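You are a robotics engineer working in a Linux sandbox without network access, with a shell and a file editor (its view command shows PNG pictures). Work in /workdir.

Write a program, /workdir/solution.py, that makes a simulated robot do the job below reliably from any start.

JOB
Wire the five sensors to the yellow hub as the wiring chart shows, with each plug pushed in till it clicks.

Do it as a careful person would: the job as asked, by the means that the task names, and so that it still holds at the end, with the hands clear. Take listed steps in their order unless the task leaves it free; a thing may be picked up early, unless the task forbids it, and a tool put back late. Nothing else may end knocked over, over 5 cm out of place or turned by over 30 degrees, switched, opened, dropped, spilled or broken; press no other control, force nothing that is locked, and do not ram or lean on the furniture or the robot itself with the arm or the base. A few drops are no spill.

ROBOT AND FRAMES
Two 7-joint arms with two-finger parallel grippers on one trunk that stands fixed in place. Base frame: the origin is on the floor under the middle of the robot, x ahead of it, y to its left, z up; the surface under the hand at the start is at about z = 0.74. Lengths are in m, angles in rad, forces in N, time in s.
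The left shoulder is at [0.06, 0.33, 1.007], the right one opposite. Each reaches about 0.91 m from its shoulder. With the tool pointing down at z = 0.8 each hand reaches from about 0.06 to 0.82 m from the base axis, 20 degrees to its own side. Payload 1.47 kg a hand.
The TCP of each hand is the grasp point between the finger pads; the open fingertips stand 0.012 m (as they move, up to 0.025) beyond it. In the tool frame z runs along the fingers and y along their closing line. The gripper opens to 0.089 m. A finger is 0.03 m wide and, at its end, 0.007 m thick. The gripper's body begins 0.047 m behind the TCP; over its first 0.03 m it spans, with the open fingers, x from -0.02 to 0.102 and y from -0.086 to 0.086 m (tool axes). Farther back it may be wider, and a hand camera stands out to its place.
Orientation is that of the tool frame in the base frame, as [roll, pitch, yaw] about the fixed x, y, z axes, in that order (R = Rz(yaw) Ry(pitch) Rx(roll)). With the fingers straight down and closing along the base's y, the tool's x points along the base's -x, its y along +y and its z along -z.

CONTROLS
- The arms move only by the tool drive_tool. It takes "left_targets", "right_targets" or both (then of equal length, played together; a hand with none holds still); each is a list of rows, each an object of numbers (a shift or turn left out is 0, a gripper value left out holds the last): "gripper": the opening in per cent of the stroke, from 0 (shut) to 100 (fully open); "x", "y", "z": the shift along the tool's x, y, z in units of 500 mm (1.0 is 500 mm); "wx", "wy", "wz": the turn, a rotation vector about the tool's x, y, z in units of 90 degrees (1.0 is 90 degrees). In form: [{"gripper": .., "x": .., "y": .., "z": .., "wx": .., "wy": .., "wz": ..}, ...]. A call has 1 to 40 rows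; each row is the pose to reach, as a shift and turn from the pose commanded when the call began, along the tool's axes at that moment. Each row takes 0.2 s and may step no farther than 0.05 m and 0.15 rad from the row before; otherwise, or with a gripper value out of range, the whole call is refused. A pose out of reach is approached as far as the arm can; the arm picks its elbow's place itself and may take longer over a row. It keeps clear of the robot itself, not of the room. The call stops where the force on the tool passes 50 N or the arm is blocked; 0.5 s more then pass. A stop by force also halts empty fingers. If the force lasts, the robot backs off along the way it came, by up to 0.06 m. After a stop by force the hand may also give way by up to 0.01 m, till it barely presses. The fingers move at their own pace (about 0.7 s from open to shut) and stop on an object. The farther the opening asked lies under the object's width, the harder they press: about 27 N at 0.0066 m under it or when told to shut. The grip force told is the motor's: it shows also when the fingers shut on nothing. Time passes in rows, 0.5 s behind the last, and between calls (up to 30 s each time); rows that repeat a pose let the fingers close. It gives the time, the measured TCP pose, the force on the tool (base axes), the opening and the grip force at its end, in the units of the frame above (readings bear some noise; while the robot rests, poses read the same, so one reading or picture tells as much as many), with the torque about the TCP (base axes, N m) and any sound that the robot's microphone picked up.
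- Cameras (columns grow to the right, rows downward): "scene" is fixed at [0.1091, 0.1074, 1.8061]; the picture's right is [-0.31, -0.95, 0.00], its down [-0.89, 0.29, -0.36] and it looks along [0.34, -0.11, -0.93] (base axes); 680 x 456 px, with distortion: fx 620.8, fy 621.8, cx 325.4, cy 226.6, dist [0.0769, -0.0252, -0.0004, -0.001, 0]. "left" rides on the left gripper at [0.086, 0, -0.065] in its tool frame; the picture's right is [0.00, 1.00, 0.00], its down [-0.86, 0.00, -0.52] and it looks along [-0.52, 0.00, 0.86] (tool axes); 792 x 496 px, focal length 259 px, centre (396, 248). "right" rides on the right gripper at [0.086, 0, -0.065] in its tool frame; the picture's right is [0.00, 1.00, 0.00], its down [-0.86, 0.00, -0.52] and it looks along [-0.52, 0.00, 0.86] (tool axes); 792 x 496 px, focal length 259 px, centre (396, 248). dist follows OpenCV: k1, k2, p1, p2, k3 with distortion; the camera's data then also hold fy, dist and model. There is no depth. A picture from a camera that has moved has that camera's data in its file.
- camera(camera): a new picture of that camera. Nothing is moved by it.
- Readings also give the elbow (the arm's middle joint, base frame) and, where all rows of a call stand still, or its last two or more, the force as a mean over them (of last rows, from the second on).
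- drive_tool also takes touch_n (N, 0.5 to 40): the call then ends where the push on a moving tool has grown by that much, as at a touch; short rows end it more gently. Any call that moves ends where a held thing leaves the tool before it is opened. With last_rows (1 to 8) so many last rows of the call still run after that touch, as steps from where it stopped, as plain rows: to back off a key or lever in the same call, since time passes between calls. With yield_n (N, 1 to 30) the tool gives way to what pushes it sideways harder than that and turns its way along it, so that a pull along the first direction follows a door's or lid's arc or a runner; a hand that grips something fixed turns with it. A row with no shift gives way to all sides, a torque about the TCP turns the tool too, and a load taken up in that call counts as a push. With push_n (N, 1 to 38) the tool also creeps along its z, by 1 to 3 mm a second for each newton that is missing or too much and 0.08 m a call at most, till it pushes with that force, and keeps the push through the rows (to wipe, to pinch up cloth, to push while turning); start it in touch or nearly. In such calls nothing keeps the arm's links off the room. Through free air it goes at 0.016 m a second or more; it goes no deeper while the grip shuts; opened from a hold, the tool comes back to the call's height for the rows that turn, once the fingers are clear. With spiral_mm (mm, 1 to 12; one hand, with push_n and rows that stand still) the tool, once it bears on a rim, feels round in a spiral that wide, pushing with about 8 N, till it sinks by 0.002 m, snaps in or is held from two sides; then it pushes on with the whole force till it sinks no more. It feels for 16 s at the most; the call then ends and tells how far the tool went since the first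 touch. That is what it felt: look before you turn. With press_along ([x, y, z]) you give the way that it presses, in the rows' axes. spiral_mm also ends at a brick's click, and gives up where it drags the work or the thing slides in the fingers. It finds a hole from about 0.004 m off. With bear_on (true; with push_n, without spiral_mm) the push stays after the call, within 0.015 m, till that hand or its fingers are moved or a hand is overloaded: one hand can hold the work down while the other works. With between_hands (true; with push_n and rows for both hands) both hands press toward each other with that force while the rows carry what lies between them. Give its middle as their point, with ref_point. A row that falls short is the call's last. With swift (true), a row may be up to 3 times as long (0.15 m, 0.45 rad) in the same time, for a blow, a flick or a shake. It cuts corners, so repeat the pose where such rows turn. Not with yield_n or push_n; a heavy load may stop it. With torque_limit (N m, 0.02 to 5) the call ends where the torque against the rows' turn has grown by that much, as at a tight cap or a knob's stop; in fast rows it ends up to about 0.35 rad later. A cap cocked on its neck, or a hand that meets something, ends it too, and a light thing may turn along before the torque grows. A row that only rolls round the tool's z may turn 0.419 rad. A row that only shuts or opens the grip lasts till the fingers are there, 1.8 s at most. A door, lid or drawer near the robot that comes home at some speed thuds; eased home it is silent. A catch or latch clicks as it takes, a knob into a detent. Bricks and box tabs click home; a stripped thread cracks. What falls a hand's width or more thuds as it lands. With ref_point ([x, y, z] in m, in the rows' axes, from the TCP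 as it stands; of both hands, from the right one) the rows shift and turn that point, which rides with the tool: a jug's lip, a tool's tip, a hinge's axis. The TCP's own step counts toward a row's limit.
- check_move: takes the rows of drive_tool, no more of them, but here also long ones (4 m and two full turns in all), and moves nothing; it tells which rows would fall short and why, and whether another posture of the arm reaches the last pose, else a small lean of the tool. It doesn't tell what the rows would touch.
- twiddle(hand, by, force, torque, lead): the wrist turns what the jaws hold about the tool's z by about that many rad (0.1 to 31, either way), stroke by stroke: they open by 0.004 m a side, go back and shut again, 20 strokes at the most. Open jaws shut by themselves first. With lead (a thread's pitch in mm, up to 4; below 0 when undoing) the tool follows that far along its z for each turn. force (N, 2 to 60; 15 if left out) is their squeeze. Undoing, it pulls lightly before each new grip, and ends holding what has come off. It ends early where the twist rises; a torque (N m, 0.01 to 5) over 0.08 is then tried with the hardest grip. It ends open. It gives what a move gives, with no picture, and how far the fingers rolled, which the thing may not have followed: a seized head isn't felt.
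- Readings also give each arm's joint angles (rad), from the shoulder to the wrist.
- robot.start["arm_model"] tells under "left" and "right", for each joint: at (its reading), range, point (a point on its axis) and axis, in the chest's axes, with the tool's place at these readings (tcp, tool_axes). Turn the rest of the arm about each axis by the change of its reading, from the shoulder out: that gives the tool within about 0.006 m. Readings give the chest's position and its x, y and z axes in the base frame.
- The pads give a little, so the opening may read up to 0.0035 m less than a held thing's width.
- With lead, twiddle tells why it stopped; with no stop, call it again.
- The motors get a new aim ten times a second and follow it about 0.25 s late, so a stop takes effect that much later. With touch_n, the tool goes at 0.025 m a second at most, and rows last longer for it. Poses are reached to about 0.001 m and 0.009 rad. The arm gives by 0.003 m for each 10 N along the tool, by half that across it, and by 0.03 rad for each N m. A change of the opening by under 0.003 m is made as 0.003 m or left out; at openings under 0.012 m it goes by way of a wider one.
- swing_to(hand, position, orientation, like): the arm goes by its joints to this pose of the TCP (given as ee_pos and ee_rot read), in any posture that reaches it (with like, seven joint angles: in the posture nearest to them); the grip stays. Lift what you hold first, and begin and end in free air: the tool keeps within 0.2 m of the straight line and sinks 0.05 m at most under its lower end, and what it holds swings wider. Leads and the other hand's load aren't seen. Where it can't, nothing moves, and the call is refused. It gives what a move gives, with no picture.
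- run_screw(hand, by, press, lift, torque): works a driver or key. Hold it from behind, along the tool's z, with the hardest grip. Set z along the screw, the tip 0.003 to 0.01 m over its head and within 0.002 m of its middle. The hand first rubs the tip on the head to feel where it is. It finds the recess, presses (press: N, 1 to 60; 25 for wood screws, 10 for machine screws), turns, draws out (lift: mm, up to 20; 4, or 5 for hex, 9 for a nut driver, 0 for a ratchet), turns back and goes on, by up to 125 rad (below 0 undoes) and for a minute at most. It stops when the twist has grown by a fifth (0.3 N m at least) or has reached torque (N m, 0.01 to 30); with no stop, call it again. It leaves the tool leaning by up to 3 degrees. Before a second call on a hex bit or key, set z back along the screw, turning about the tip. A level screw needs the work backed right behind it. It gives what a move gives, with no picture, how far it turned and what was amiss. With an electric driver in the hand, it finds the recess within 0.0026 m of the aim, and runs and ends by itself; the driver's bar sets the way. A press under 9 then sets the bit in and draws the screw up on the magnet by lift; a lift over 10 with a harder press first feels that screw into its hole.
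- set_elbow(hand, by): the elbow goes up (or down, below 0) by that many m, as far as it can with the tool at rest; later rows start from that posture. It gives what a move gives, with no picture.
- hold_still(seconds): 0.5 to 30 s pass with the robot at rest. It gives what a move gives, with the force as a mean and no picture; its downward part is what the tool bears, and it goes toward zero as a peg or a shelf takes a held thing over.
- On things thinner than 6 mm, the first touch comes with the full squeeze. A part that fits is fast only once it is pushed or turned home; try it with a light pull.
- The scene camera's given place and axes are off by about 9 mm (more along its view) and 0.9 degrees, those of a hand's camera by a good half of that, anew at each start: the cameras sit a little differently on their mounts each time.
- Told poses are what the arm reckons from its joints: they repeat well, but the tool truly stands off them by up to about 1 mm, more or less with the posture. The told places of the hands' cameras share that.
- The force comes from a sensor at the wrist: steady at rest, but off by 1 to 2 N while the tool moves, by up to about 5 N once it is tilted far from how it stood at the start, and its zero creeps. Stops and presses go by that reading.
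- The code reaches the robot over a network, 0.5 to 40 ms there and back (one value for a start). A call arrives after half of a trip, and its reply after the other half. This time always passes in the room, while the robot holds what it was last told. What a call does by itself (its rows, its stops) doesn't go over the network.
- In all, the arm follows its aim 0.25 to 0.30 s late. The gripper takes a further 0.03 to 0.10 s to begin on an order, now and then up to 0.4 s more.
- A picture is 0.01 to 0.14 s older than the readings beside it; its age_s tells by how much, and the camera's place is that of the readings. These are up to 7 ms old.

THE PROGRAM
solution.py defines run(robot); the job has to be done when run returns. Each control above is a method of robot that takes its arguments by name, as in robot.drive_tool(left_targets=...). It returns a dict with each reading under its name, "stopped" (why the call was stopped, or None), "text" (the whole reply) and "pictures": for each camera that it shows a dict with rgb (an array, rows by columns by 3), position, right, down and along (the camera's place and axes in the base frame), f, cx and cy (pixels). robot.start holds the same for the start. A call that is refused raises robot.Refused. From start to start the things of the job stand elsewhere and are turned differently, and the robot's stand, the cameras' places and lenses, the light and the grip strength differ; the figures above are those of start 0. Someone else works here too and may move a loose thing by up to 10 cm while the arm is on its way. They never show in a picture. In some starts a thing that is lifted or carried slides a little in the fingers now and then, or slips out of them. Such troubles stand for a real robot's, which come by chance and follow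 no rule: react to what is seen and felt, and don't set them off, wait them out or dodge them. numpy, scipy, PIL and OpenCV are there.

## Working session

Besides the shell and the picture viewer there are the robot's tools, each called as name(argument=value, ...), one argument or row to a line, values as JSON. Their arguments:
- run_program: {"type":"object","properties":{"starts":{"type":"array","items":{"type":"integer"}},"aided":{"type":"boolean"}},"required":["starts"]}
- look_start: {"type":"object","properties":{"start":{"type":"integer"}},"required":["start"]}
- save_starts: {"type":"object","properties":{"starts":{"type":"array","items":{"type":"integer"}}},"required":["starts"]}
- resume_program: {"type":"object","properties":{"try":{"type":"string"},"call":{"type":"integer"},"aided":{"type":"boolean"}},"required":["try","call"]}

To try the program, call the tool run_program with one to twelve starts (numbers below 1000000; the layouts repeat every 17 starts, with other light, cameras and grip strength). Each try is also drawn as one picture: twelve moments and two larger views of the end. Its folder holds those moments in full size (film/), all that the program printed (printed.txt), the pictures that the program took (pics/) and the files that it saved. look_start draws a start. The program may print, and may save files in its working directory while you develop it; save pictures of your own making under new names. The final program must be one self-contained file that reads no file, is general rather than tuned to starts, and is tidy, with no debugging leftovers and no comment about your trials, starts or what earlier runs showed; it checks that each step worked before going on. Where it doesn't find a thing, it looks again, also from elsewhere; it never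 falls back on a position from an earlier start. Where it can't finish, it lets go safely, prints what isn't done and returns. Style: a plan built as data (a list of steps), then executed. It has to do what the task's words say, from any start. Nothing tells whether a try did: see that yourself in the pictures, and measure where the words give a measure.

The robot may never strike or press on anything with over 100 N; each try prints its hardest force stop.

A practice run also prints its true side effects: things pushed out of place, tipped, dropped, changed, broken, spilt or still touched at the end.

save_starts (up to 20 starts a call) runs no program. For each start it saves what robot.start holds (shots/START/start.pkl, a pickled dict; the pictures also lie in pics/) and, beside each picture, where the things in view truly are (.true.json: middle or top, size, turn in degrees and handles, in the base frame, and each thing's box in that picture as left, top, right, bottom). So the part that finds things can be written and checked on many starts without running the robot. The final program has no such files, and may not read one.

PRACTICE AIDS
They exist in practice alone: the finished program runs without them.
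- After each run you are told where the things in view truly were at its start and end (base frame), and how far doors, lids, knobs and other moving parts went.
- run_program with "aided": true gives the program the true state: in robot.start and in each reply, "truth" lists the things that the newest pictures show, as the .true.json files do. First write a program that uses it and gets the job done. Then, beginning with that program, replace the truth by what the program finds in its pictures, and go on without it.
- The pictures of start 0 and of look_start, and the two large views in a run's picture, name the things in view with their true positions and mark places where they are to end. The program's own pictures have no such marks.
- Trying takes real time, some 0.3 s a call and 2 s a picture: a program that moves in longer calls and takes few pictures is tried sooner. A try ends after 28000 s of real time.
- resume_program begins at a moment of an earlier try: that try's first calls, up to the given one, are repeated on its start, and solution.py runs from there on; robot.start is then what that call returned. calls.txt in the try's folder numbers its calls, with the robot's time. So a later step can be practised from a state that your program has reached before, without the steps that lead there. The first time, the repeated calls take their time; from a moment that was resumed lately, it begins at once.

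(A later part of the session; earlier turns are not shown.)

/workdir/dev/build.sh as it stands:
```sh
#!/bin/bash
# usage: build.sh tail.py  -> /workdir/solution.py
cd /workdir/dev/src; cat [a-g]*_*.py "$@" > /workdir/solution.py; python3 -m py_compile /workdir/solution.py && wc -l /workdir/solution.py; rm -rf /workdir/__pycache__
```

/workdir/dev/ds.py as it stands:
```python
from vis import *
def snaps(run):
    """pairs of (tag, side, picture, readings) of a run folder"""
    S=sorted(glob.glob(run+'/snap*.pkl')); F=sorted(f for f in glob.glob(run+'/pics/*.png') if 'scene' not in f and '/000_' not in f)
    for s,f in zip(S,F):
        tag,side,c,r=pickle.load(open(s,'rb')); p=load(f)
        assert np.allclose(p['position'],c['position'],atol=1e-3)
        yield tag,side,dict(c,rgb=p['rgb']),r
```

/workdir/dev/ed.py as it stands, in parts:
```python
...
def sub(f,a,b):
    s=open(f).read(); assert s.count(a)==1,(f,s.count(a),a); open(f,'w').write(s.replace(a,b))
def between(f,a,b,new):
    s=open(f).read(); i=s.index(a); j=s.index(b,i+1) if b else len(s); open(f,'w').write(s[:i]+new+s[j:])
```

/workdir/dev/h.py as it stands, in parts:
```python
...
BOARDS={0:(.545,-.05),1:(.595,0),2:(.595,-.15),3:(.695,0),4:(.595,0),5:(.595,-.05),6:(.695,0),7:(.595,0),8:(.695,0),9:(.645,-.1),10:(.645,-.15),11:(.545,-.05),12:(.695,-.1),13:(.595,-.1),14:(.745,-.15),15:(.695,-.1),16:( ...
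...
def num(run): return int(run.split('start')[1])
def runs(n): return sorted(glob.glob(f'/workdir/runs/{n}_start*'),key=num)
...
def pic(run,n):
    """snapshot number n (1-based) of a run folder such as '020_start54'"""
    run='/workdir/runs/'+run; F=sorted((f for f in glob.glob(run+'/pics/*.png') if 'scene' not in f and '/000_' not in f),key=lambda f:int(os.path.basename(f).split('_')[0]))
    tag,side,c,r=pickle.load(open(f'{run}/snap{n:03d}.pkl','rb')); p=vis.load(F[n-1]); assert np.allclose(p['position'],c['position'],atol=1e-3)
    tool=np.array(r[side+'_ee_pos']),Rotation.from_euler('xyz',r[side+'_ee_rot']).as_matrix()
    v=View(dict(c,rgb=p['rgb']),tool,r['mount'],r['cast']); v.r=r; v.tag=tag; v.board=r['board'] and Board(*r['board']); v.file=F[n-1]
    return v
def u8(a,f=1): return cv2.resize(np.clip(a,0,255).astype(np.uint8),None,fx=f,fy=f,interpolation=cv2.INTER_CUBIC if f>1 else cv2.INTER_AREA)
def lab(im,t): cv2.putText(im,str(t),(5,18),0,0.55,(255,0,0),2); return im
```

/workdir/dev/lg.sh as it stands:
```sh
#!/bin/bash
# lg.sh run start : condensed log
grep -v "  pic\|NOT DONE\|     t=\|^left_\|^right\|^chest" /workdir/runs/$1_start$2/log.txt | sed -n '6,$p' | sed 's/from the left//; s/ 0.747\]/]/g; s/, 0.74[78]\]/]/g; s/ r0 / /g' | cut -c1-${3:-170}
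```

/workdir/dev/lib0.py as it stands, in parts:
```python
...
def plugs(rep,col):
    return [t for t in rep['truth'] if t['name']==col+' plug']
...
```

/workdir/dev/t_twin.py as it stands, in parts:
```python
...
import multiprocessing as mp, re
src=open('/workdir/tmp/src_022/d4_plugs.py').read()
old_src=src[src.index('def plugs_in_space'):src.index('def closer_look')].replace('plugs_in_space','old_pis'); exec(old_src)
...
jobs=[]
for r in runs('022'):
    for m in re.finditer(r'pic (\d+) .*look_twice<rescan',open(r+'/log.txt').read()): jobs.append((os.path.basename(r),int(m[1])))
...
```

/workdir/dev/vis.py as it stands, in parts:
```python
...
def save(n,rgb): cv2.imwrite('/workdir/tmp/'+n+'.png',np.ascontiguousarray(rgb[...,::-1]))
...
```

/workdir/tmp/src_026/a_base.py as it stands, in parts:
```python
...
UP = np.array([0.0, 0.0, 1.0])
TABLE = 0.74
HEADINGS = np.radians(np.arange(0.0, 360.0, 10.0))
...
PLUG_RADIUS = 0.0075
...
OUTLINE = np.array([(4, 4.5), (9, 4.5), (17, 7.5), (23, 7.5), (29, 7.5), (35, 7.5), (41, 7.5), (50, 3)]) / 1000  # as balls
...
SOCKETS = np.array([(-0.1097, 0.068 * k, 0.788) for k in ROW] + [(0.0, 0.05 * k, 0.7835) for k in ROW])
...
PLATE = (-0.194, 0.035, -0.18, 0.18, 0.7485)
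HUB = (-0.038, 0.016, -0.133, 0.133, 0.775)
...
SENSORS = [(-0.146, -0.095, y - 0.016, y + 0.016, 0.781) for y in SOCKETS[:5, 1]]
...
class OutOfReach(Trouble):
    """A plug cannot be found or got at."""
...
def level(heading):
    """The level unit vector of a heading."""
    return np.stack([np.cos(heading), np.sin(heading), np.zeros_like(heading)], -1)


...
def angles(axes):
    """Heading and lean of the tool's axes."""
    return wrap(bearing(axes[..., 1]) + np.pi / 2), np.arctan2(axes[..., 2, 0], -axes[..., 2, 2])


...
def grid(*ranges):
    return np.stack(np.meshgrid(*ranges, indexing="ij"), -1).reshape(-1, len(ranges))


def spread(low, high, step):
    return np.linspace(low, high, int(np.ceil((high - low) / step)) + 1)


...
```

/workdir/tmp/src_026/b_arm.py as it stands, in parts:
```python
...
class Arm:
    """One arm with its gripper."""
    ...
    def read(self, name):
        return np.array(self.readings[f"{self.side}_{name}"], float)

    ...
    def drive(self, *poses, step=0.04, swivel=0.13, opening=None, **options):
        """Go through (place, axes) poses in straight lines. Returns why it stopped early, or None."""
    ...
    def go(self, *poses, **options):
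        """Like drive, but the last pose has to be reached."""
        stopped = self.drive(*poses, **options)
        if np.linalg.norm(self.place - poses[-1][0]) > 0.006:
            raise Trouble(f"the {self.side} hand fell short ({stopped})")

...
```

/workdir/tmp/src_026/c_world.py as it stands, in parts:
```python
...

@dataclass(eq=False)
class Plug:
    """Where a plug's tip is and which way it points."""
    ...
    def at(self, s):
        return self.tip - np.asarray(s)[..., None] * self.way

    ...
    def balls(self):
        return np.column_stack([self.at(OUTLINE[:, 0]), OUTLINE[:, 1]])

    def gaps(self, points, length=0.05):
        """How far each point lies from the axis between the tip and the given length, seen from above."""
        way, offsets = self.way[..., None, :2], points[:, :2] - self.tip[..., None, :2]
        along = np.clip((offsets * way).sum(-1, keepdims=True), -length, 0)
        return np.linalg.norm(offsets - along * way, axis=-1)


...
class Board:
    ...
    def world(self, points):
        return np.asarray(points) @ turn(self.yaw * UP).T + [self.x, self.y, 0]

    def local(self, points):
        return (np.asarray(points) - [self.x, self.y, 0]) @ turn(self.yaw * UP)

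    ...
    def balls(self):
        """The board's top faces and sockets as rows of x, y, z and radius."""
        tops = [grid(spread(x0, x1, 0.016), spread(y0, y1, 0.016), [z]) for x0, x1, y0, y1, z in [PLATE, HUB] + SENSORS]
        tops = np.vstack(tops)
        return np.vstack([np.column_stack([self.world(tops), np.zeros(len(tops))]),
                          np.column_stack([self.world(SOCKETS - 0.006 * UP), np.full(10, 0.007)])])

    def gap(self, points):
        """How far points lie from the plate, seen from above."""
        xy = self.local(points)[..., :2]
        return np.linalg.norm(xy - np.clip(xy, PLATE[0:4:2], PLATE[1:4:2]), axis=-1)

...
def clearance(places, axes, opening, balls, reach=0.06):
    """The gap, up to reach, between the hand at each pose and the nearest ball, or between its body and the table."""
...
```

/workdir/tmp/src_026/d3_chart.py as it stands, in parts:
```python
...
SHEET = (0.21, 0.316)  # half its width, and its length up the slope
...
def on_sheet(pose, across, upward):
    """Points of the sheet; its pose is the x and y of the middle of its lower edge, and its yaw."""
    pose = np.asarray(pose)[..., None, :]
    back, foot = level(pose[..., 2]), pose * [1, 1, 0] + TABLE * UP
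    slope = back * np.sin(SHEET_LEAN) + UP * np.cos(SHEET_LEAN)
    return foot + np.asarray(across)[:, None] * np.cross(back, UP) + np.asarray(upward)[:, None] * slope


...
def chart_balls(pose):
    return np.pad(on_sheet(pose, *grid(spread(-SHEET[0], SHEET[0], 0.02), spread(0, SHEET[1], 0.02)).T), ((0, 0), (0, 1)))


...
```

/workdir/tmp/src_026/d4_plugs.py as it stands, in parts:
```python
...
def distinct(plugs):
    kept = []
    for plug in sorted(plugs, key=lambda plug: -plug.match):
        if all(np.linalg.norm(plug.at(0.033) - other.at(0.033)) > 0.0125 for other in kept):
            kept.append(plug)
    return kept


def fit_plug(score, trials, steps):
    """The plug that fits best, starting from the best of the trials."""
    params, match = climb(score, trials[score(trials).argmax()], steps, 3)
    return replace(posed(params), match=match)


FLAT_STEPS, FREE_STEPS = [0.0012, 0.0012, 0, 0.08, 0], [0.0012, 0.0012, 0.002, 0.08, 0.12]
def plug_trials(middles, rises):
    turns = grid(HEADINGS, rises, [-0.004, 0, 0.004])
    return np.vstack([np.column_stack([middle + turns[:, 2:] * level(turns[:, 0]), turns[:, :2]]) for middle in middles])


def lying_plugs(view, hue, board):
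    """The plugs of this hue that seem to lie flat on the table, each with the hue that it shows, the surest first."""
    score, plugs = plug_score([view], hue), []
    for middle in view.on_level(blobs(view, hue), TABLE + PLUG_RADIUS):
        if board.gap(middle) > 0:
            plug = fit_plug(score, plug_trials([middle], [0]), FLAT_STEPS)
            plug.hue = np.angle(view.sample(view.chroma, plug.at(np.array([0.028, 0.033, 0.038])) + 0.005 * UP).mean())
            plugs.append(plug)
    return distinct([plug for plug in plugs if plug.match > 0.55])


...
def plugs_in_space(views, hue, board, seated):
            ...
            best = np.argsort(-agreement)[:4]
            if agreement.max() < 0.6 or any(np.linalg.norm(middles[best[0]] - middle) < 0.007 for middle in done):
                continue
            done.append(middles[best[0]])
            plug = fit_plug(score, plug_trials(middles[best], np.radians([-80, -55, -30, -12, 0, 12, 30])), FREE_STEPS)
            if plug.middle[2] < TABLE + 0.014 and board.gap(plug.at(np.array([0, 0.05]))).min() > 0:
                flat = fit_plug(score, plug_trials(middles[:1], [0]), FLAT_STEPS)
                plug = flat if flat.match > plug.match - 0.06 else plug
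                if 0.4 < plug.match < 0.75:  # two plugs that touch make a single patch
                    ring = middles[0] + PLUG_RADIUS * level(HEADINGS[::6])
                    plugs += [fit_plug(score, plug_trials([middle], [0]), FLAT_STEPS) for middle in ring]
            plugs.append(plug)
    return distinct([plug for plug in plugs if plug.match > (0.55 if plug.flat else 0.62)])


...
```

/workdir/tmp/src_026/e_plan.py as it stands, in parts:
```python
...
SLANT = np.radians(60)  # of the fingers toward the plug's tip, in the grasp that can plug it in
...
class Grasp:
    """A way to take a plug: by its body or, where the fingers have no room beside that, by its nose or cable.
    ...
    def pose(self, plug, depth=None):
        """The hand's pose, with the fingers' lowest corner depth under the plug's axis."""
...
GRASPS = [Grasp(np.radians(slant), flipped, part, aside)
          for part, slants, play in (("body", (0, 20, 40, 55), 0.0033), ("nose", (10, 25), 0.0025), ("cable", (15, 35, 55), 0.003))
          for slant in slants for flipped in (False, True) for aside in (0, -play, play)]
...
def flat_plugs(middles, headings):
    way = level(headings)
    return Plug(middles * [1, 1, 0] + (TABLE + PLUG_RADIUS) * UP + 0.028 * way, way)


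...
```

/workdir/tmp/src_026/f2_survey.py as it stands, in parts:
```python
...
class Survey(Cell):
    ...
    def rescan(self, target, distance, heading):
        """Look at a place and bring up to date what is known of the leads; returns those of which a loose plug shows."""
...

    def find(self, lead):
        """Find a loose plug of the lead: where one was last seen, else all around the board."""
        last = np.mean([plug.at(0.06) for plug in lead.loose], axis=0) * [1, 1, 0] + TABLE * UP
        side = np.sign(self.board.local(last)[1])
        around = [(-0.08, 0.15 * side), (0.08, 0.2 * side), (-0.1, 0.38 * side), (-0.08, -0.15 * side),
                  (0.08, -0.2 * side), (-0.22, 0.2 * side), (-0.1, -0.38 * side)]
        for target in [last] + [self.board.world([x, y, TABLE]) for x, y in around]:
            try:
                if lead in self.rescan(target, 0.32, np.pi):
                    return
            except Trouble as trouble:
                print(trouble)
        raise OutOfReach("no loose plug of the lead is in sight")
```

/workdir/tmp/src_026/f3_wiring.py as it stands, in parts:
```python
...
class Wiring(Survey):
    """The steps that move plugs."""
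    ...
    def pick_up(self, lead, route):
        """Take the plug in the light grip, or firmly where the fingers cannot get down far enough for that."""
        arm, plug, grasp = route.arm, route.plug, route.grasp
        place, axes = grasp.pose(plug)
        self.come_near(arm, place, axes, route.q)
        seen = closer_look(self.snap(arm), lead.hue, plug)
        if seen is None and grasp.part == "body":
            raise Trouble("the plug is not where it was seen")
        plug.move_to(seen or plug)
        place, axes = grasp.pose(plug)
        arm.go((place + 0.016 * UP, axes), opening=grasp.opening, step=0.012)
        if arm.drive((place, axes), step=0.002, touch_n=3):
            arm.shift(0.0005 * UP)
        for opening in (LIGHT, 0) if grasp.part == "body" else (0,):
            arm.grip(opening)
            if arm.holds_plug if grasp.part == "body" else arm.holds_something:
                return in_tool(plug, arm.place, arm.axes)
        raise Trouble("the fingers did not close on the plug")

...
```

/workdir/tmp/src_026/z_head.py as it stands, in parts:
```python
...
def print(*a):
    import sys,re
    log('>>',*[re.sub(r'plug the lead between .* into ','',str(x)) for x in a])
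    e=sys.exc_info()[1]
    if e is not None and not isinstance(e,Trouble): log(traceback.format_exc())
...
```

```bash
cd /workdir/dev; sed -n '405,450p' /workdir/runs/026_start112/log.txt | cut -c1-200 | grep -v "^left_\|^right\|^chest"; echo ======; python3 - <<'E'
import re
for s in (118,):
    L=open(f'/workdir/runs/026_start{s}/log.txt').read().split('\n')
    for i,l in enumerate(L):
        m=re.search(r' F \[(.*?)\]',l)
        if m and max(abs(float(x)) for x in m[1].split())>30: print(i,l[:200])
E
./lg.sh 026 118 | grep -B6 "not where\|did not" | cut -c1-170
```

```text
>> sensor 2 from the left: the left hand fell short (None)
  pic 87 t=873 wall=1729 look<look_twice right [ 0.584 -0.074  0.989] [160.   0.] q [ 0.6  0.4 -0.2  1.5  0.1  1.3 -2.4]
  pic 88 t=875 wall=1732 look_twice<rescan right [ 0.543 -0.186  0.988] [160.   0.] q [ 0.5  0.1 -0.2  1.9  0.   1.2 -2.5]
  found orange [[ 0.557 -0.033  0.757] h109 r6 m0.82]<or [0.559, -0.033, 0.755] h106 t90> 19
  route to 1: cost 6.4 right s20 [[ 0.557 -0.033  0.757] h109 r6 m0.82] stage [[0.494 0.253 0.747] h120 r0 m1.00]
  pic 89 t=882 wall=1743 pick_up<g right [ 0.562 -0.049  0.849] [109.  26.] q [ 0.5  0.5 -0.2  1.8  0.7  1.  -1.9]
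     !! drive_tool None stopped in row 5 (right hand): the force on the tool passed its limit at 50 N (the readings are from after the stop); the commanded pose is now the measured one
     SHORT [ 0.56  -0.039  0.804] [ 0.558 -0.034  0.798] [105.851  25.898] [105.416  26.016] [ 0.5   0.56 -0.13  1.81  0.71  0.86 -1.95] clock: 883.8
righ
>> sensor 2 from the left: the right hand fell short (stopped in row 5 (right hand): the force on the tool passed its limit at 50 N (the readings are from after the stop); the commanded pose is now th
  pic 90 t=891 wall=1756 look<look_twice right [ 0.584 -0.072  0.988] [160.   0.] q [ 0.6  0.4 -0.1  1.5  0.1  1.3 -2.4]
  pic 91 t=892 wall=1758 look_twice<rescan right [ 0.542 -0.185  0.987] [160.   0.] q [ 0.5  0.1 -0.2  1.9  0.   1.2 -2.5]
  found orange [[ 0.557 -0.034  0.755] h108 r0 m0.79]<or [0.559, -0.033, 0.755] h106 t90> 19
  route to 1: cost 10.6 left s15 CABLE LETGO [[ 0.557 -0.034  0.755] h108 r0 m0.79] stage [[0.533 0.252 0.747] h143 r0 m1.00]
  pic 92 t=904 wall=1774 pick_up<g left [ 0.555 -0.07   0.847] [108.  15.] q [ 0.8  1.  -0.2  0.9  0.   1.5  2.6]
>> sensor 2 from the left: the fingers did not close on the plug
     !! drive_tool pop None
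  lay [0.173 0.44 ] 40 2.0
>> done: free a lead that is stuck
  pic 93 t=945 wall=1886 look<look_twice right [ 0.617 -0.16   0.98 ] [160.   0.] q [ 0.4  0.4 -0.2  1.5  0.1  1.3 -2.5]
  pic 94 t=946 wall=1889 look_twice<inspect right [ 0.575 -0.273  0.979] [160.   0.] q [ 0.3  0.2 -0.2  1.8  0.   1.2 -2.7]
======
  lay [-0.173 -0.34 ] -140 2.0
  nose -0.6 s=28.0 90
  closed w=0.0148 gf=24.9  z 0.7464 ('bl', 90) [-1.6  0.7  0.6]
  hover socket 8 heading 270 slide 1.0 hole [-2.  -0.5  0. ]
  insert calls 45 tilt 1 aim [ 0.5 -1.4] t=705
  lay [-0.173 -0.34 ] -140 2.6
>> port 4: the plug did not find the hole
  found blue [[ 0.411 -0.421  0.756] h205 r-23 m0.84]<bl [0.408, -0.418, 0.751] h37 t73> 26
  route to 8: cost 5.4 right s40 [[ 0.411 -0.421  0.756] h205 r-23 m0.84] stage [[ 0.455 -0.421 ] h200 m1.00]
>> port 4: the plug is not where it was seen
  found blue [[ 0.389 -0.4    0.757] h194 r-24 m0.86]<bl [0.386, -0.396, 0.751] h26 t73> 27
  route to 8: cost 5.6 right s20 [[ 0.389 -0.4    0.757] h194 r-24 m0.86] stage [[ 0.415 -0.471 ] h200 m1.00]
>> port 4: the plug is not where it was seen
  found blue [[ 0.368 -0.375  0.763] h184 r-23 m0.84]<bl [0.364, -0.368, 0.751] h15 t73> 27
  route to 8: cost 6.6 right s55 [[ 0.368 -0.375  0.763] h184 r-23 m0.84] stage [[ 0.455 -0.471 ] h200 m1.00]
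>> port 4: the plug is not where it was seen
```

```bash
cd /workdir/dev; n=$(grep -n "did not find the hole" /workdir/runs/026_start118/log.txt | cut -d: -f1); sed -n "$((n-52)),$((n))p" /workdir/runs/026_start118/log.txt | cut -c1-150 | awk 'NR<14 || NR%4==0'; cat /workdir/runs/026_start118/printed.txt | head; grep -h -B4 "in the way" /workdir/runs/026_start*/log.txt | grep "route\|lay" | cut -c1-150
```

```text
  pic 61 t=638 wall=1305 settle<g right [ 0.43  -0.43   0.764] [-140.   60.] q [ 0.5  0.8 -0.5  1.8 -0.3  1.4  2.6]
  nose -0.6 s=28.0 90
  closed w=0.0148 gf=24.9  z 0.7464 ('bl', 90) [-1.6  0.7  0.6]
  pic 62 t=643 wall=1323 hover<g right [ 0.594 -0.168  0.871] [-90. -30.] q [ 0.3  0.4 -0.2  1.9  0.8  1.   1.2]
  hover socket 8 heading 270 slide 1.0 hole [-2.  -0.5  0. ]
     t=644.6 {} tip [ 0.4 -0.2  6.4] true [-0. -1.  8.] tilt 1 lean -30.0 F [0.2 0.2 0.5] gf 24.2  
     t=647.1 {'touch_n': 2.5} tip [ 0.3 -0.  -1.5] true [-0. -1.  0.] tilt 1 lean -30.0 F [0.3 0.1 0.7] gf 24.4  
     t=647.9 {} tip [ 0.4  0.  -1.5] true [-0.  0.  0.] tilt 0 lean -30.1 F [ 0.8 -1.1  3.6] gf 24.0  
     t=648.6 {} tip [ 0.3  0.1 -1.4] true [-0. -1.  0.] tilt 1 lean -30.2 F [0.2 0.3 4.7] gf 24.4  
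     t=649.4 {} tip [ 0.4  0.2 -1.5] true [-0.  0.  0.] tilt 0 lean -30.1 F [ 0.5 -0.8  7.7] gf 24.3  
     t=650.2 {} tip [ 0.4  0.3 -1.5] true [-0.  0.  0.] tilt 0 lean -30.2 F [ 1.1 -2.4 11.2] gf 24.4  
     t=650.9 {} tip [ 0.3  0.3 -1.5] true [-0.  0.  0.] tilt 1 lean -30.0 F [ 0.1 -0.2 11.7] gf 24.3  
     t=651.7 {} tip [ 0.5  0.2 -1.6] true [-0. -1.  0.] tilt 1 lean -29.8 F [-1.   3.5  7.2] gf 24.1  
     t=655.6 {} tip [ 2.7 -5.2 -1.6] true [ 2. -5.  0.] tilt 1 lean -30.1 F [ 1.9 -4.5 11. ] gf 23.9  
     t=661.9 {} tip [ 1.9 -4.2 -1.6] true [ 1. -4.  0.] tilt 1 lean -30.0 F [ 1.7 -5.  11. ] gf 23.6  
     t=668.2 {} tip [ 2.8 -4.2 -1.9] true [ 3. -5.  0.] tilt 1 lean -30.0 F [ 1.5 -5.1 11.4] gf 24.1  
     t=674.5 {} tip [ 1.1 -3.1 -1.9] true [ 1. -3.  0.] tilt 1 lean -30.0 F [ 1.6 -5.4 11. ] gf 24.0  
     t=680.7 {} tip [ 2.3 -3.4 -1.7] true [ 2. -3. -1.] tilt 1 lean -30.0 F [ 1.3 -5.3 11.3] gf 24.0  
     t=687.0 {} tip [ 3.7 -4.2 -1.7] true [ 3. -4.  0.] tilt 1 lean -29.9 F [ 1.3 -5.1 10.8] gf 23.7  
     t=693.2 {} tip [-0.7 -3.3 -1.6] true [-1. -4.  0.] tilt 1 lean -30.0 F [ 1.7 -5.  11.4] gf 23.4  
     t=699.5 {} tip [ 0.7 -2.3 -1.7] true [-0. -3.  0.] tilt 1 lean -30.0 F [ 1.7 -4.2  9.6] gf 23.8  
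     t=702.6 {} tip [ 2.4 -2.9 -1.8] true [ 2. -3.  0.] tilt 1 lean -29.9 F [-0.2  0.9  2.5] gf 23.8  
  lay [-0.173 -0.34 ] -140 2.6
  route to 8: cost 3.2 right s0 [[ 0.448 -0.38   0.747] h260 r0 m0.90] stage [[ 0.458 -0.394  0.747] h240 r0 m1.00]
  lay [-0.133 -0.34 ] -120 1.8
  route to 9: cost 3.4 right s20 [[ 0.762 -0.438  0.747] h13 r0 m0.74] stage [[ 0.757 -0.421  0.747] h0 r0 m1.00]
  lay [ 0.16 -0.42] 0 -0.4
  route to 9: cost 4.0 right s0 [[ 0.622 -0.23   0.747] h198 r0 m0.90] stage [[ 0.585 -0.314  0.747] h240 r0 m1.00]
  lay [-0.107 -0.31 ] -120 2.0
  route to 3: cost 3.9 right s0 [[0.493 0.152 0.747] h155 r0 m0.88] stage [[0.508 0.153 0.747] h120 r0 m1.00]
  lay [-0.133  0.3  ] 119 -1.3
  route to 5: cost 3.5 left s20 [[0.769 0.209 0.747] h41 r0 m0.87] stage [[0.772 0.223 0.747] h40 r0 m1.00]
  lay [0.125 0.37 ] 40 1.0
  route to 4: cost 3.2 right s20 [[ 0.363 -0.428  0.747] h206 r0 m0.70] stage [[ 0.433 -0.431  0.747] h200 r0 m1.00]
  lay [-0.107 -0.38 ] -160 2.6
  route to 7: cost 5.3 left s0 [[0.524 0.286 0.747] h153 r0 m0.91] stage [[0.517 0.273 0.747] h140 r0 m1.00]
  lay [-0.173  0.37 ] 140 2.4
  route to 1: cost 3.7 left s20 [[0.759 0.116 0.747] h282 r-2 m0.73] stage [[0.706 0.146 0.747] h260 r0 m1.00]
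  lay [0.013 0.25 ] -100 -1.9
```

```bash
cd /workdir/dev; grep -c "in the way" /workdir/runs/02[0126]_start*/log.txt | grep -v ":0" | sed 's#/workdir/runs/##' | tr '\n' ' '; echo; grep -A3 -B4 "in the way" /workdir/runs/026_start*/log.txt | grep "pick_up\|closed\|found\|in the way" | sed 's#/workdir/runs/026_start##; s/.log.txt//' | cut -c1-170;  ./lg.sh 026 112 | grep -v "nose\|closed\|insert calls" | grep "route\|>>\|!!" | cut -c1-140
```

```text
022_start54/log.txt:1 022_start67/log.txt:1 026_start107/log.txt:1 026_start109/log.txt:1 026_start110/log.txt:1 026_start112/log.txt:2 026_start113/log.txt:1 026_start114/log.txt:2 
107-  pic 69 t=675 wall=1297 pick_up<g right [ 0.447 -0.388  0.841] [-100.    0.] q [ 0.2 -0.1 -0.4  2.5 -0.   0.7  1.6]
107-  closed w=0.0148 gf=27.9  z 0.7475 ('bl', 90) [-0.1  0.  -0.5]
107:>> port 4: something is in the way of the hand
107-  found blue [[ 0.461 -0.384  0.747] h262 r0 m0.91]<bl [0.461, -0.384, 0.747] h82 t90> 69
109-  pic 27 t=243 wall=494 pick_up<g right [ 0.752 -0.44   0.843] [13. 20.] q [ 0.   0.7 -0.2  1.5  0.5  0.7 -0.7]
109-  closed w=0.0148 gf=1.5  z 0.7475 ('pu', 90) [ 0.1  0.7 -0.5]
109:>> port 5: something is in the way of the hand
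109-  found purple [[ 0.756 -0.417  0.747] h8 r0 m0.81]<pu [0.755, -0.417, 0.747] h8 t90> 105
110-  pic 22 t=192 wall=374 pick_up<g right [ 0.615 -0.232  0.842] [-162.   -0.] q [ 0.6  0.5 -0.4  1.8  0.3  0.9  2.8]
110-  closed w=0.0149 gf=2.4  z 0.7475 ('pu', 90) [-0.1 -0.3  0.5]
110:>> port 5: something is in the way of the hand
110-  found purple [[ 0.582 -0.316  0.747] h226 r0 m0.86]<pu [0.582, -0.315, 0.747] h227 t90> [[ 0.593 -0.331  0.747] h215 r0 m0.82]<pu [0.592, -0.331, 0.747] h216 t90> 2
112-  pic 17 t=114 wall=228 pick_up<g right [0.485 0.158 0.84 ] [155.   0.] q [ 0.9  0.7 -0.   1.4  0.   1.1 -1.9]
112-  closed w=0.0149 gf=0.8  z 0.7475 ('gr', 90) [-0.8  0.3 -0.5]
112:>> sensor 4 from the left: something is in the way of the hand
112-  found green [[0.493 0.158 0.747] h149 r0 m0.92]<gr [0.494, 0.159, 0.747] h150 t90> 88
112-  pic 97 t=962 wall=1912 pick_up<g left [0.761 0.202 0.843] [41. 20.] q [ 0.5  0.9 -0.3  1.3 -0.1  0.9  1. ]
112-  closed w=0.0149 gf=23.9  z 0.7475 ('or', 90) [ 0.6  0.8 -0.5]
112:>> port 1: something is in the way of the hand
112-  found orange [[0.766 0.217 0.747] h45 r0 m0.86]<or [0.766, 0.217, 0.747] h43 t90> 168
113-  pic 54 t=591 wall=1177 pick_up<g right [ 0.373 -0.423  0.841] [-155.   20.] q [ 0.2 -0.1 -0.3  2.5 -0.3  1.   2.7]
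113-  closed w=0.0152 gf=2.3  z 0.7475 ('bl', 90) [-1.1  0.4 -0.5]
113:>> sensor 5 from the left: something is in the way of the hand
113-  found blue [[ 0.428 -0.444  0.747] h193 r0 m0.87]<bl [0.429, -0.444, 0.747] h194 t90> [[ 0.428 -0.423  0.747] h198 r0 m0.85]<bl [0.429, -0.422, 0.747] h198 t90> 180
114-  pic 37 t=371 wall=721 pick_up<g left [0.518 0.289 0.84 ] [154.   0.] q [ 0.4  0.2 -0.3  2.2  0.1  0.7  2.7]
114-  closed w=0.015 gf=3.6  z 0.7475 ('or', 90) [-1.4  0.3  0.5]
114:>> port 3: something is in the way of the hand
114-  found orange [[0.513 0.269 0.747] h147 r0 m0.88]<or [0.514, 0.269, 0.748] h147 t90> 129
114-  pic 81 t=902 wall=1750 pick_up<g left [0.757 0.126 0.843] [-78.  18.] q [ 0.3  1.  -0.1  1.   0.4  1.1 -1.3]
114-  closed w=0.015 gf=24.5  z 0.7468 ('ye', 64) [-13.9  -0.2   6.5]
114:>> sensor 2 from the left: something is in the way of the hand
114-  found yellow [[0.734 0.136 0.747] h305 r0 m0.76]<ye [0.734, 0.137, 0.748] h127 t90> 114
  route to 6: cost 1.7 left s60 [[0.466 0.093] h193 m0.90] None
>> done: port 2
  route to 3: cost 3.9 right s0 [[0.493 0.152] h155 m0.88] stage [[0.508 0.153] h120 m1.00]
>> sensor 4 : something is in the way of the hand
  route to 3: cost 3.7 left s0 [[0.493 0.158] h149 m0.92] stage [[0.494 0.193] h120 m1.00]
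>> done: sensor 4 
  route to 9: cost 3.9 right s0 [[ 0.567 -0.397 ] h155 m0.87] stage [[ 0.507 -0.388 ] h140 m1.00]
>> port 5: the plug does not lie flat in the fingers
  route to 9: cost 4.8 right s20 [[ 0.525 -0.401 ] h161 m0.87] stage [[ 0.542 -0.413 ] h220 m1.00]
>> done: port 5
  route to 2: cost 3.6 right s20 [[ 0.485 -0.429 ] h220 m0.89] stage [[ 0.467 -0.402 ] h200 m1.00]
     !! drive_tool None stopped in row 3 (right hand): the held thing left the tool; the commanded pose is now the measured one
>> sensor 3 : the right hand fell short (stopped in row 3 (right hand): the held thing left the tool; the commanded pose is now the measured
  route to 2: cost 4.0 right s20 [[ 0.483 -0.429 ] h219 m0.84] stage [[ 0.547 -0.503 ] h220 m1.00]
>> done: sensor 3 
  route to 0: cost 6.1 right s40 [[ 0.571 -0.146  0.755] h271 m0.67] stage [[ 0.685 -0.435 ] h260 m1.00]
>> sensor 1 : the fingers did not close on the plug
  route to 0: cost 7.2 right s40 ASIDE [[ 0.577 -0.146  0.755] h271 r-1 m0.76] stage [[ 0.756 -0.375 ] h280 m1.00]
>> sensor 1 : the fingers did not close on the plug
  route to 0: cost 9.2 right s35 CABLE LETGO [[ 0.576 -0.145  0.756] h269 r-3 m0.76] stage [[ 0.614 -0.494 ] h242 m1.00]
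     !! drive_tool pop, thud None
  route to 0: cost 4.9 left s20 ASIDE [[ 0.57  -0.037  0.758] h91 r-12 m0.68] stage [[0.616 0.164] h80 m1.00]
>> sensor 1 : the fingers did not close on the plug
>> port 5 is empty again
>> done: look for a plug that has popped out
  route to 9: cost 3.3 right s20 [[ 0.688 -0.431 ] h351 m0.86] stage [[ 0.755 -0.38  ] h0 m1.00]
>> done: port 5
  route to 0: cost 3.4 left s0 [[0.555 0.163] h104 m0.85] stage [[0.571 0.164] h100 m1.00]
>> done: sensor 1 
  route to 7: cost 3.7 right s20 [[0.544 0.178] h95 m0.87] stage [[0.548 0.173] h120 m1.00]
>> done: port 3
  route to 5: cost 2.7 right s60 [[ 0.661 -0.442 ] h309 m0.67] None
>> done: port 1
  route to 1: cost 5.4 left s20 [[ 0.558 -0.033  0.755] h107 m0.82] stage [[0.59  0.224] h100 m1.00]
>> sensor 2 : the left hand fell short (None)
  route to 1: cost 5.6 right s20 ASIDE [[ 0.557 -0.033  0.756] h108 r3 m0.82] stage [[0.493 0.132] h140 m1.00]
>> sensor 2 : the right hand fell short (None)
  route to 1: cost 5.5 left s20 [[ 0.558 -0.033  0.756] h107 r2 m0.82] stage [[0.534 0.253] h120 m1.00]
>> sensor 2 : the left hand fell short (None)
  route to 1: cost 6.4 right s20 [[ 0.557 -0.033  0.757] h109 r6 m0.82] stage [[0.494 0.253] h120 m1.00]
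     !! drive_tool None stopped in row 5 (right hand): the force on the tool passed its limit at 50 N (the readings are from after the stop)
>> sensor 2 : the right hand fell short (stopped in row 5 (right hand): the force on the tool passed its limit at 50 N (the readings are fro
  route to 1: cost 10.6 left s15 CABLE LETGO [[ 0.557 -0.034  0.755] h108 m0.79] stage [[0.533 0.252] h143 m1.00]
>> sensor 2 : the fingers did not close on the plug
     !! drive_tool pop None
>> done: free a lead that is stuck
>> done: look for a plug that has popped out
  route to 5: cost 3.5 left s20 [[0.769 0.209] h41 m0.87] stage [[0.772 0.223] h40 m1.00]
>> port 1: something is in the way of the hand
  route to 5: cost 3.7 left s20 [[0.766 0.217] h45 m0.86] stage [[0.737 0.213] h40 m1.00]
>> done: port 1
  route to 1: cost 5.4 right s0 [[ 0.625 -0.173  0.792] h291 r-15 m0.73] stage [[0.58  0.087] h320 m1.00]
>> sensor 2 : the plug slid out of the fingers
  route to 1: cost 9.5 right s15 CABLE LETGO [[ 0.629 -0.171  0.791] h300 r3 m0.70] stage [[0.621 0.09 ] h0 m1.00]
  route to 1: cost 3.0 left s60 [[0.656 0.177] h29 m0.85] None
>> done: sensor 2 
  route to 4: cost 3.1 right s20 [[ 0.513 -0.363 ] h239 m0.63] stage [[ 0.509 -0.464 ] h240 m1.00]
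>> sensor 5 : the fingers did not close on the plug
  route to 4: cost 3.2 right s0 [[ 0.527 -0.382  0.746] h249 r-0 m0.72] stage [[ 0.544 -0.464 ] h240 m1.00]
>> sensor 5 : the fingers did not close on the plug
  route to 4: cost 3.4 right s20 [[ 0.518 -0.38   0.786] h245 r8 m0.63] stage [[ 0.522 -0.494 ] h240 m1.00]
>> sensor 5 : the fingers did not close on the plug
  route to 4: cost 3.5 right s0 [[ 0.527 -0.381  0.746] h249 r-0 m0.69] stage [[ 0.579 -0.494 ] h240 m1.00]
>> sensor 5 : the fingers did not close on the plug
  route to 4: cost 3.6 right s20 [[ 0.518 -0.38   0.788] h244 r9 m0.63] stage [[ 0.544 -0.524 ] h240 m1.00]
>> sensor 5 : the fingers did not close on the plug
  route to 4: cost 7.6 right s35 CABLE LETGO [[ 0.518 -0.381  0.788] h246 r12 m0.66] stage [[ 0.521 -0.464 ] h228 m1.00]
>> sensor 5 : the fingers did not close on the plug
  route to 4: cost 7.8 right s25 NOSE LETGO [[ 0.527 -0.382  0.749] h251 r-5 m0.74] stage [[ 0.52  -0.463 ] h218 m1.00]
  route to 4: cost 3.7 right s20 [[ 0.497 -0.386 ] h235 m0.85] stage [[ 0.509 -0.524 ] h240 m1.00]
>> sensor 5 : the plug slid out of the fingers
  route to 4: cost 3.6 right s0 [[ 0.574 -0.414 ] h264 m0.85] stage [[ 0.65  -0.495 ] h260 m1.00]
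>> done: sensor 5 
  route to 8: cost 5.3 right s0 [[ 0.551 -0.437 ] h266 m0.87] stage [[ 0.549 -0.464 ] h240 m1.00]
>> done: port 4
>> done: inspect the sockets
>> done: clear the hands
```

```bash
cd /workdir/dev; awk '$2>113 && $2<135' /workdir/runs/026_start112/calls.txt; echo; awk '$2>191 && $2<215' /workdir/runs/026_start110/calls.txt; ls -la /workdir/runs/026_start112 | grep -v snap; python3 - <<'E'
from h import *
ims=[lab(u8(pic('026_start112',n).rgb),n) for n in (17,18)]
import re
L=open('/workdir/runs/026_start112/log.txt').read().split('\n')
N=[int(re.search(r'pic (\d+)',L[i-1])[1]) for i,l in enumerate(L) if l.startswith('>> sensor 5') and 'close' in l]; print(N)
ims=[lab(u8(pic('026_start112',n).rgb),n) for n in (N[1]-2,N[1])]
vis.save('a',vis.grid(ims,2))
E
```

```text
72 113.8 s drive_tool
73 113.9 s camera
74 115.6 s drive_tool
75 117.8 s drive_tool
76 118.8 s drive_tool
77 121.0 s drive_tool
78 122.3 s drive_tool
79 123.6 s drive_tool
80 124.6 s drive_tool
81 126.1 s drive_tool
82 127.0 s drive_tool
83 128.6 s swing_to
84 128.6 s camera
85 130.2 s drive_tool
86 130.2 s camera

115 192.3 s drive_tool
116 192.4 s camera
117 194.0 s drive_tool
118 196.2 s drive_tool
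119 197.9 s drive_tool
120 200.5 s drive_tool
121 201.6 s drive_tool
122 202.7 s drive_tool
123 203.7 s drive_tool
124 204.7 s drive_tool
125 206.1 s drive_tool
126 206.9 s drive_tool
127 208.6 s swing_to
128 208.6 s camera
129 209.8 s drive_tool
130 209.8 s camera
131 214.3 s swing_to
total 2876
drwxr-xr-x   4 agent agent    4096 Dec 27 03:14 .
drwxr-xr-x 113 agent agent    4096 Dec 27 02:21 ..
-rw-r--r--   1 agent agent   22300 Jan  1  1970 calls.txt
drwxr-xr-x   2 agent agent    4096 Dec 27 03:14 film
-rw-r--r--   1 agent agent 1405390 Jan  1  1970 film.png
-rw-r--r--   1 agent agent   62272 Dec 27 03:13 log.txt
drwxr-xr-x   2 agent agent   16384 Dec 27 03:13 pics
-rw-r--r--   1 agent agent       0 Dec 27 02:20 printed.txt
-rw-r--r--   1 agent agent   88671 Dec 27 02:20 solution.py
[126, 129, 132, 135, 138, 141]
```

View /workdir/tmp/a.png

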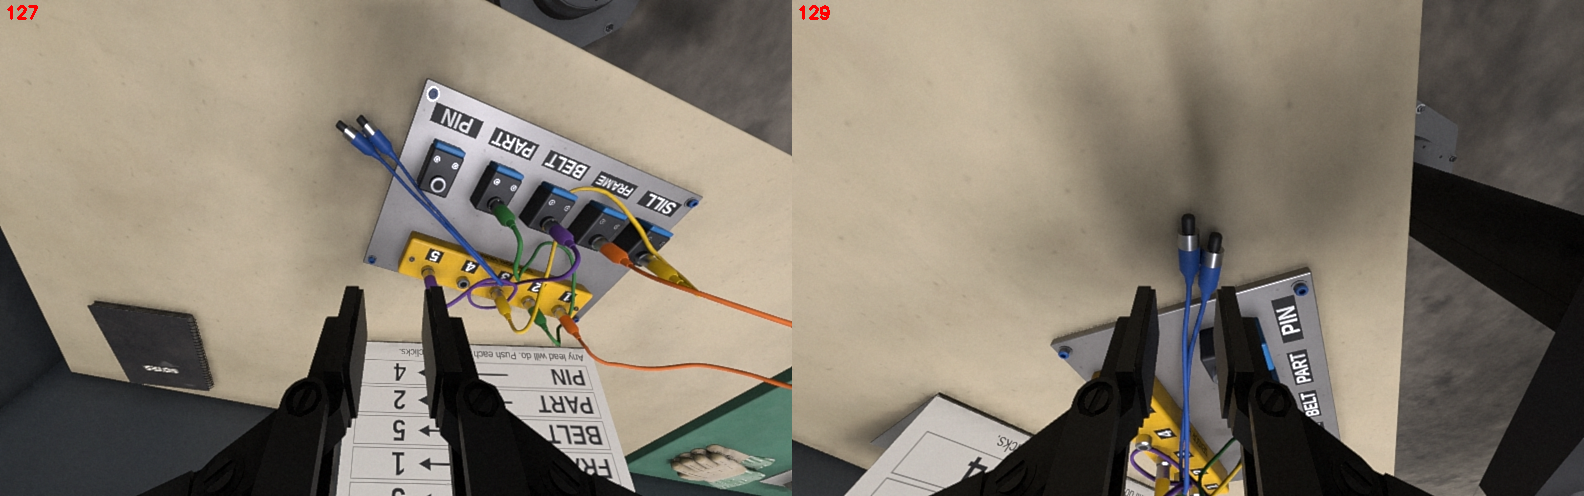

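```bash
cd /workdir/dev; cat > src/z_r2.py <<'E'
_call=Arm.call
def call(a,control,**k):
    r=_call(a,control,**k); print(np.round(a.place,4),np.degrees(angles(a.axes)).round(),a.read('force'),a.read('gripper_force'),a.read('width'),(r.get('stopped') or '')[:90],r.get('heard')); return r
Arm.call=call
def run(robot):
    robot.start['pictures']={s:robot.camera(camera=s)['pictures'][s] for s in ('left','right')}
    c=Wiring(robot); arm=c.arms[1]; print(arm.place,arm.read('force'),arm.read('gripper_force'))
    plug=flat_plugs(np.array([0.508,0.153,0])+level(np.radians(120))*(0.0235-0.028),np.radians(120))
    for k in range(3):
        tilts=[Grasp(t).pose(plug) for t in spread(max(0,angles(arm.axes)[1]),SLANT,0.1)[1:]]
        if not arm.drive(*tilts,touch_n=12): break
E
./build.sh z_r2.py
```

```text
1751 /workdir/solution.py
```

resume_program(
  try="026_start112",
  call=78,
  aided=true,
)

```text
start 112: the program ran to its end; ended at 127 s after 5 calls; force stops 0; side effects: none; picture: runs/027_start112/film.png
truly, at the start (base frame, m): yellow lead middle [0.626, 0.312, 0.744]; yellow plug middle [0.484, 0.314, 0.747], turned -86.0 degrees; yellow plug middle [0.503, 0.269, 0.747], turned -84.0 degrees; orange lead middle [0.687, 0.267, 0.744]; orange plug middle [0.582, 0.189, 0.747], turned -40.0 degrees; orange plug middle [0.601, 0.158, 0.747], turned -47.0 degrees; green lead middle [0.592, 0.146, 0.743]; green plug middle [0.456, 0.138, 0.747], turned -77.0 degrees; green plug middle [0.466, 0.094, 0.747], turned -77.0 degrees; purple lead middle [0.68, -0.474, 0.743]; purple plug middle [0.567, -0.397, 0.747], turned -114.0 degrees; purple plug middle [0.549, -0.436, 0.748], turned -111.0 degrees; blue lead middle [0.583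, -0.485, 0.744]; blue plug middle [0.438, -0.498, 0.747], turned -75.0 degrees; blue plug middle [0.47, -0.544, 0.747], turned -80.0 degrees
truly, at the end (base frame, m): yellow lead middle [0.623, 0.292, 0.744]; yellow plug middle [0.486, 0.314, 0.748], turned -89.0 degrees; yellow plug middle [0.492, 0.262, 0.748], turned -85.0 degrees; orange lead middle [0.678, 0.213, 0.744]; orange plug middle [0.556, 0.179, 0.748], turned -44.0 degrees; green lead middle [0.645, 0.034, 0.783]; green plug middle [0.497, 0.159, 0.747], turned -121.0 degrees; green plug middle [0.644, -0.099, 0.796], turned -49.0 degrees; purple lead middle [0.68, -0.474, 0.743]; purple plug middle [0.567, -0.397, 0.747], turned -114.0 degrees; purple plug middle [0.549, -0.436, 0.748], turned -111.0 degrees; blue lead middle [0.583, -0.485, 0.744]; blue plug middle [0.438, -0.498, 0.747], turned -75.0 degrees; blue plug middle [0.47, -0.544, 0.747], turned -80.0 degrees; wiring chart middle [0.878, -0.073, 0.873], turned -73.0 degrees
[0.5045 0.1604 0.7801] [-0.2 -0.1  0.6] 0.2
[0.5114 0.1532 0.782 ] [120.  17.] [ 1.2 -1.6  3.8] 0.0 0.0143 stopped in row 5 (right hand): the force on the tool changed by as much as was asked; the  None
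[0.5124 0.1514 0.7818] [120.  21.] [ 0.5 -1.1  1.8] 0.0 0.0149 stopped in row 3 (right hand): the force on the tool changed by as much as was asked; the  None
[0.5141 0.1487 0.7795] [120.  31.] [ 0.7 -0.6  0.1] 0.0 0.0143 stopped in row 4 (right hand): the force on the tool changed by as much as was asked; the  None
```

```bash
cd /workdir/dev; python3 - <<'E'
from ed import *
between('c_world.py','''        tops = [grid(spread(x0, x1, 0.016)''','''    def gap(self, points):''','''        r = 0.004
        tops = np.vstack([grid(spread(x0 + r, x1 - r, 3 * r), spread(y0 + r, y1 - r, 3 * r), [z - r])
                          for x0, x1, y0, y1, z in [PLATE, HUB] + SENSORS])
        return np.vstack([as_balls(self.world(tops), r), as_balls(self.world(SOCKETS - 0.006 * UP), 0.007)])

''')
sub('c_world.py','''@dataclass(eq=False)
class Plug:''','''def as_balls(middles, radius):
    """Rows of x, y, z and radius."""
    return np.column_stack([middles, np.broadcast_to(radius, len(middles))])


@dataclass(eq=False)
class Plug:''')
sub('c_world.py','np.column_stack([self.at(OUTLINE[:, 0]), OUTLINE[:, 1]])','as_balls(self.at(OUTLINE[:, 0]), OUTLINE[:, 1])')
sub('c_world.py','"""The board\'s top faces and sockets as rows of x, y, z and radius."""','"""The board\'s top faces and sockets."""')
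sub('d3_chart.py','''    return np.pad(on_sheet(pose, *grid(spread(-SHEET[0], SHEET[0], 0.02), spread(0, SHEET[1], 0.02)).T), ((0, 0), (0, 1)))''','''    return as_balls(on_sheet(pose, *grid(spread(-SHEET[0], SHEET[0], 0.017), spread(0, SHEET[1], 0.017)).T), 0.004)''')
sub('f3_wiring.py','arm.go((place + 0.016 * UP, axes), opening=grasp.opening, step=0.012)','arm.go((place + 0.016 * UP, axes), opening=grasp.opening, step=0.005, touch_n=6)')
between('d4_plugs.py','''                if 0.4 < plug.match < 0.75:''','''            plugs.append(plug)
    return distinct([plug for plug in plugs if plug.match > (0.55 if''','''            if 0.4 < plug.match < 0.75 and board.gap(middles[0]) > 0:  # two plugs that touch make a single patch
                ring = middles[0] + PLUG_RADIUS * level(HEADINGS[::6])
                plugs += [fit_plug(score, plug_trials([middle], [0]), FLAT_STEPS) for middle in ring]
''')
between('f2_survey.py','    def find(self, lead):',None,'''    def find(self, lead):
        """Find a loose plug of the lead, or both after some failures: where last seen, else all around the board."""
        last = np.mean([plug.at(0.06) for plug in lead.loose], axis=0) * [1, 1, 0] + TABLE * UP
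        side, loose, found = np.sign(self.board.local(last)[1]), 2 - len(lead.sockets), []
        around = [(-0.08, 0.15 * side), (0.08, 0.2 * side), (-0.1, 0.38 * side), (-0.08, -0.15 * side),
                  (0.08, -0.2 * side), (-0.22, 0.2 * side), (-0.1, -0.38 * side)]
        for target in [last] + [self.board.world([x, y, TABLE]) for x, y in around]:
            try:
                if lead in self.rescan(target, 0.32, np.pi):
                    lead.loose = found = distinct(lead.loose + found)[:loose]
            except Trouble as trouble:
                print(trouble)
            if len(found) >= (loose if lead.failures > 2 else 1):
                break
        if not found:
            raise OutOfReach("no loose plug of the lead is in sight")


''')
E
cat > t_pick.py <<'E'
from h import *
import re
def old_balls(self):
    tops=np.vstack([grid(spread(x0,x1,0.016),spread(y0,y1,0.016),[z]) for x0,x1,y0,y1,z in [PLATE,HUB]+SENSORS])
    return np.vstack([as_balls(self.world(tops),0),as_balls(self.world(SOCKETS-0.006*UP),0.007)])
def feas(plug,balls):
    out={}
    for g in GRASPS:
        p,a=g.pose(plug); gaps=clearance(p+np.outer([0,0.004],UP),np.array([a]*2),g.opening,balls)
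        if gaps.max()>=-0.001: out.setdefault(g.part,set()).add(round(np.degrees(g.slant)))
    return {k[0]:sorted(v) for k,v in out.items()}
for r in runs('022')+runs('026'):
    L=open(r+'/log.txt').read().split('\n'); b=Board(*BOARDS[num(r)%17],0)
    for i,l in enumerate(L):
        m=re.search(r'route to \d+: cost \S+ \w+ (s\d+[A-Z ]*) \[\[(.*?)\] h(\d+) r(\S+) m',l)
        if not m: continue
        c=np.array(m[2].split(),float); h,ri=np.radians(float(m[3])),np.radians(float(m[4])); way=level(h)*np.cos(ri)+UP*np.sin(ri); plug=Plug(c+0.0235*way,way)
        if b.gap(plug.middle)>0.018: continue
        nxt=next(x for x in L[i+1:] if x.startswith('>>') or 'closed' in x)
        print(os.path.basename(r)[9:],b.local(c),m[3],m[1],'|',feas(plug,b.balls()),'|','ok' if 'closed' in nxt else nxt.split(': ')[1][:24])
E
python3 t_pick.py
```

```text
51 [-0.143  0.193  0.747] 166 s0 | {'b': [0, 20], 'n': [10, 25], 'c': [35]} | ok
51 [-0.07   0.197  0.751] 79 s40 | {'b': [0, 20, 40, 55], 'n': [10, 25], 'c': [15, 35, 55]} | ok
54 [-0.01   0.201  0.753] 106 s40 | {'b': [0, 20, 40, 55], 'n': [10, 25], 'c': [15, 35, 55]} | ok
57 [-0.051 -0.058  0.764] 107 s55 CABLE LETGO | {'c': [15, 35, 55]} | ok
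61 [-0.052  0.042  0.755] 290 s20 | {'c': [15, 35, 55]} | the right hand fell shor
61 [-0.052  0.043  0.755] 289 s20 ASIDE | {'c': [15, 35, 55]} | the fingers did not clos
61 [-0.051  0.043  0.755] 290 s20 ASIDE | {'c': [15, 35, 55]} | the fingers did not clos
61 [-0.052  0.044  0.755] 290 s20 ASIDE | {'c': [15, 35, 55]} | the fingers did not clos
61 [-0.052  0.044  0.755] 291 s20 | {'c': [15, 35, 55]} | the right hand fell shor
63 [-0.144  0.197  0.747] 161 s0 | {'b': [0, 20, 40], 'n': [10, 25], 'c': [35]} | ok
64 [ 0.009 -0.192  0.747] 353 s20 ASIDE | {'b': [0, 20], 'n': [10, 25], 'c': [35]} | the fingers did not clos
64 [ 0.009 -0.187  0.747] 359 s0 | {'b': [0, 20, 40, 55], 'n': [10, 25]} | the fingers did not clos
64 [ 0.008 -0.188  0.747] 0 s0 | {'b': [0, 20, 40, 55], 'n': [10, 25]} | the fingers did not clos
64 [ 0.008 -0.188  0.747] 0 s0 | {'b': [0, 20, 40, 55], 'n': [10, 25]} | the fingers did not clos
64 [ 0.009 -0.187  0.747] 0 s20 | {'b': [0, 20, 40, 55], 'n': [10, 25]} | ok
64 [ 0.008 -0.195  0.747] 358 s20 | {'b': [0, 20, 40, 55], 'n': [10, 25], 'c': [15, 35, 55]} | ok
67 [-0.181  0.197  0.747] 171 s0 | {'b': [0, 20, 40], 'n': [10, 25], 'c': [35]} | ok
110 [-0.101  0.195  0.747] 156 s10 NOSE LETGO | {'b': [0, 20, 40, 55], 'n': [10, 25], 'c': [55]} | ok
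112 [-0.074  0.004  0.755] 271 s40 | {'b': [0, 20, 40], 'n': [10, 25], 'c': [15]} | the fingers did not clos
112 [-0.068  0.004  0.755] 271 s40 ASIDE | {'b': [0, 20, 40, 55], 'n': [10, 25], 'c': [15, 35]} | the fingers did not clos
112 [-0.069  0.005  0.756] 269 s35 CABLE LETGO | {'b': [0, 20, 40, 55], 'n': [10, 25], 'c': [15, 35, 55]} | ok
112 [-0.075  0.113  0.758] 91 s20 ASIDE | {'b': [0, 20, 40, 55], 'c': [15, 35, 55]} | the fingers did not clos
112 [-0.087  0.117  0.755] 107 s20 | {'c': [15, 35]} | the left hand fell short
112 [-0.088  0.117  0.756] 108 s20 ASIDE | {'c': [15, 35]} | the right hand fell shor
112 [-0.087  0.117  0.756] 107 s20 | {'c': [15, 35]} | the left hand fell short
112 [-0.088  0.117  0.757] 109 s20 | {'c': [15, 35]} | the right hand fell shor
112 [-0.088  0.116  0.755] 108 s15 CABLE LETGO | {'c': [15, 35]} | the fingers did not clos
112 [-0.02  -0.023  0.792] 291 s0 | {'b': [0, 20, 40, 55], 'n': [10, 25], 'c': [15, 35, 55]} | ok
112 [-0.016 -0.021  0.791] 300 s15 CABLE LETGO | {'b': [0, 20, 40, 55], 'n': [10, 25], 'c': [15, 35, 55]} | ok
113 [-0.194  0.196  0.747] 183 s0 | {'b': [0, 20, 40], 'n': [10, 25], 'c': [15, 35]} | ok
```

```bash
cd /workdir/dev; sed -i "s/for r in runs('022'):/for r in runs('026'):/; s#src_022#src_026#" t_twin.py; OMP_NUM_THREADS=1 timeout 575 python3 t_twin.py
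```

```text
214 old good/bad 565 19 new 576 18
('026_start113', 36, 'blue') [(0, 1, [0.67]), (0, 2, [0.67, 0.56])]
```

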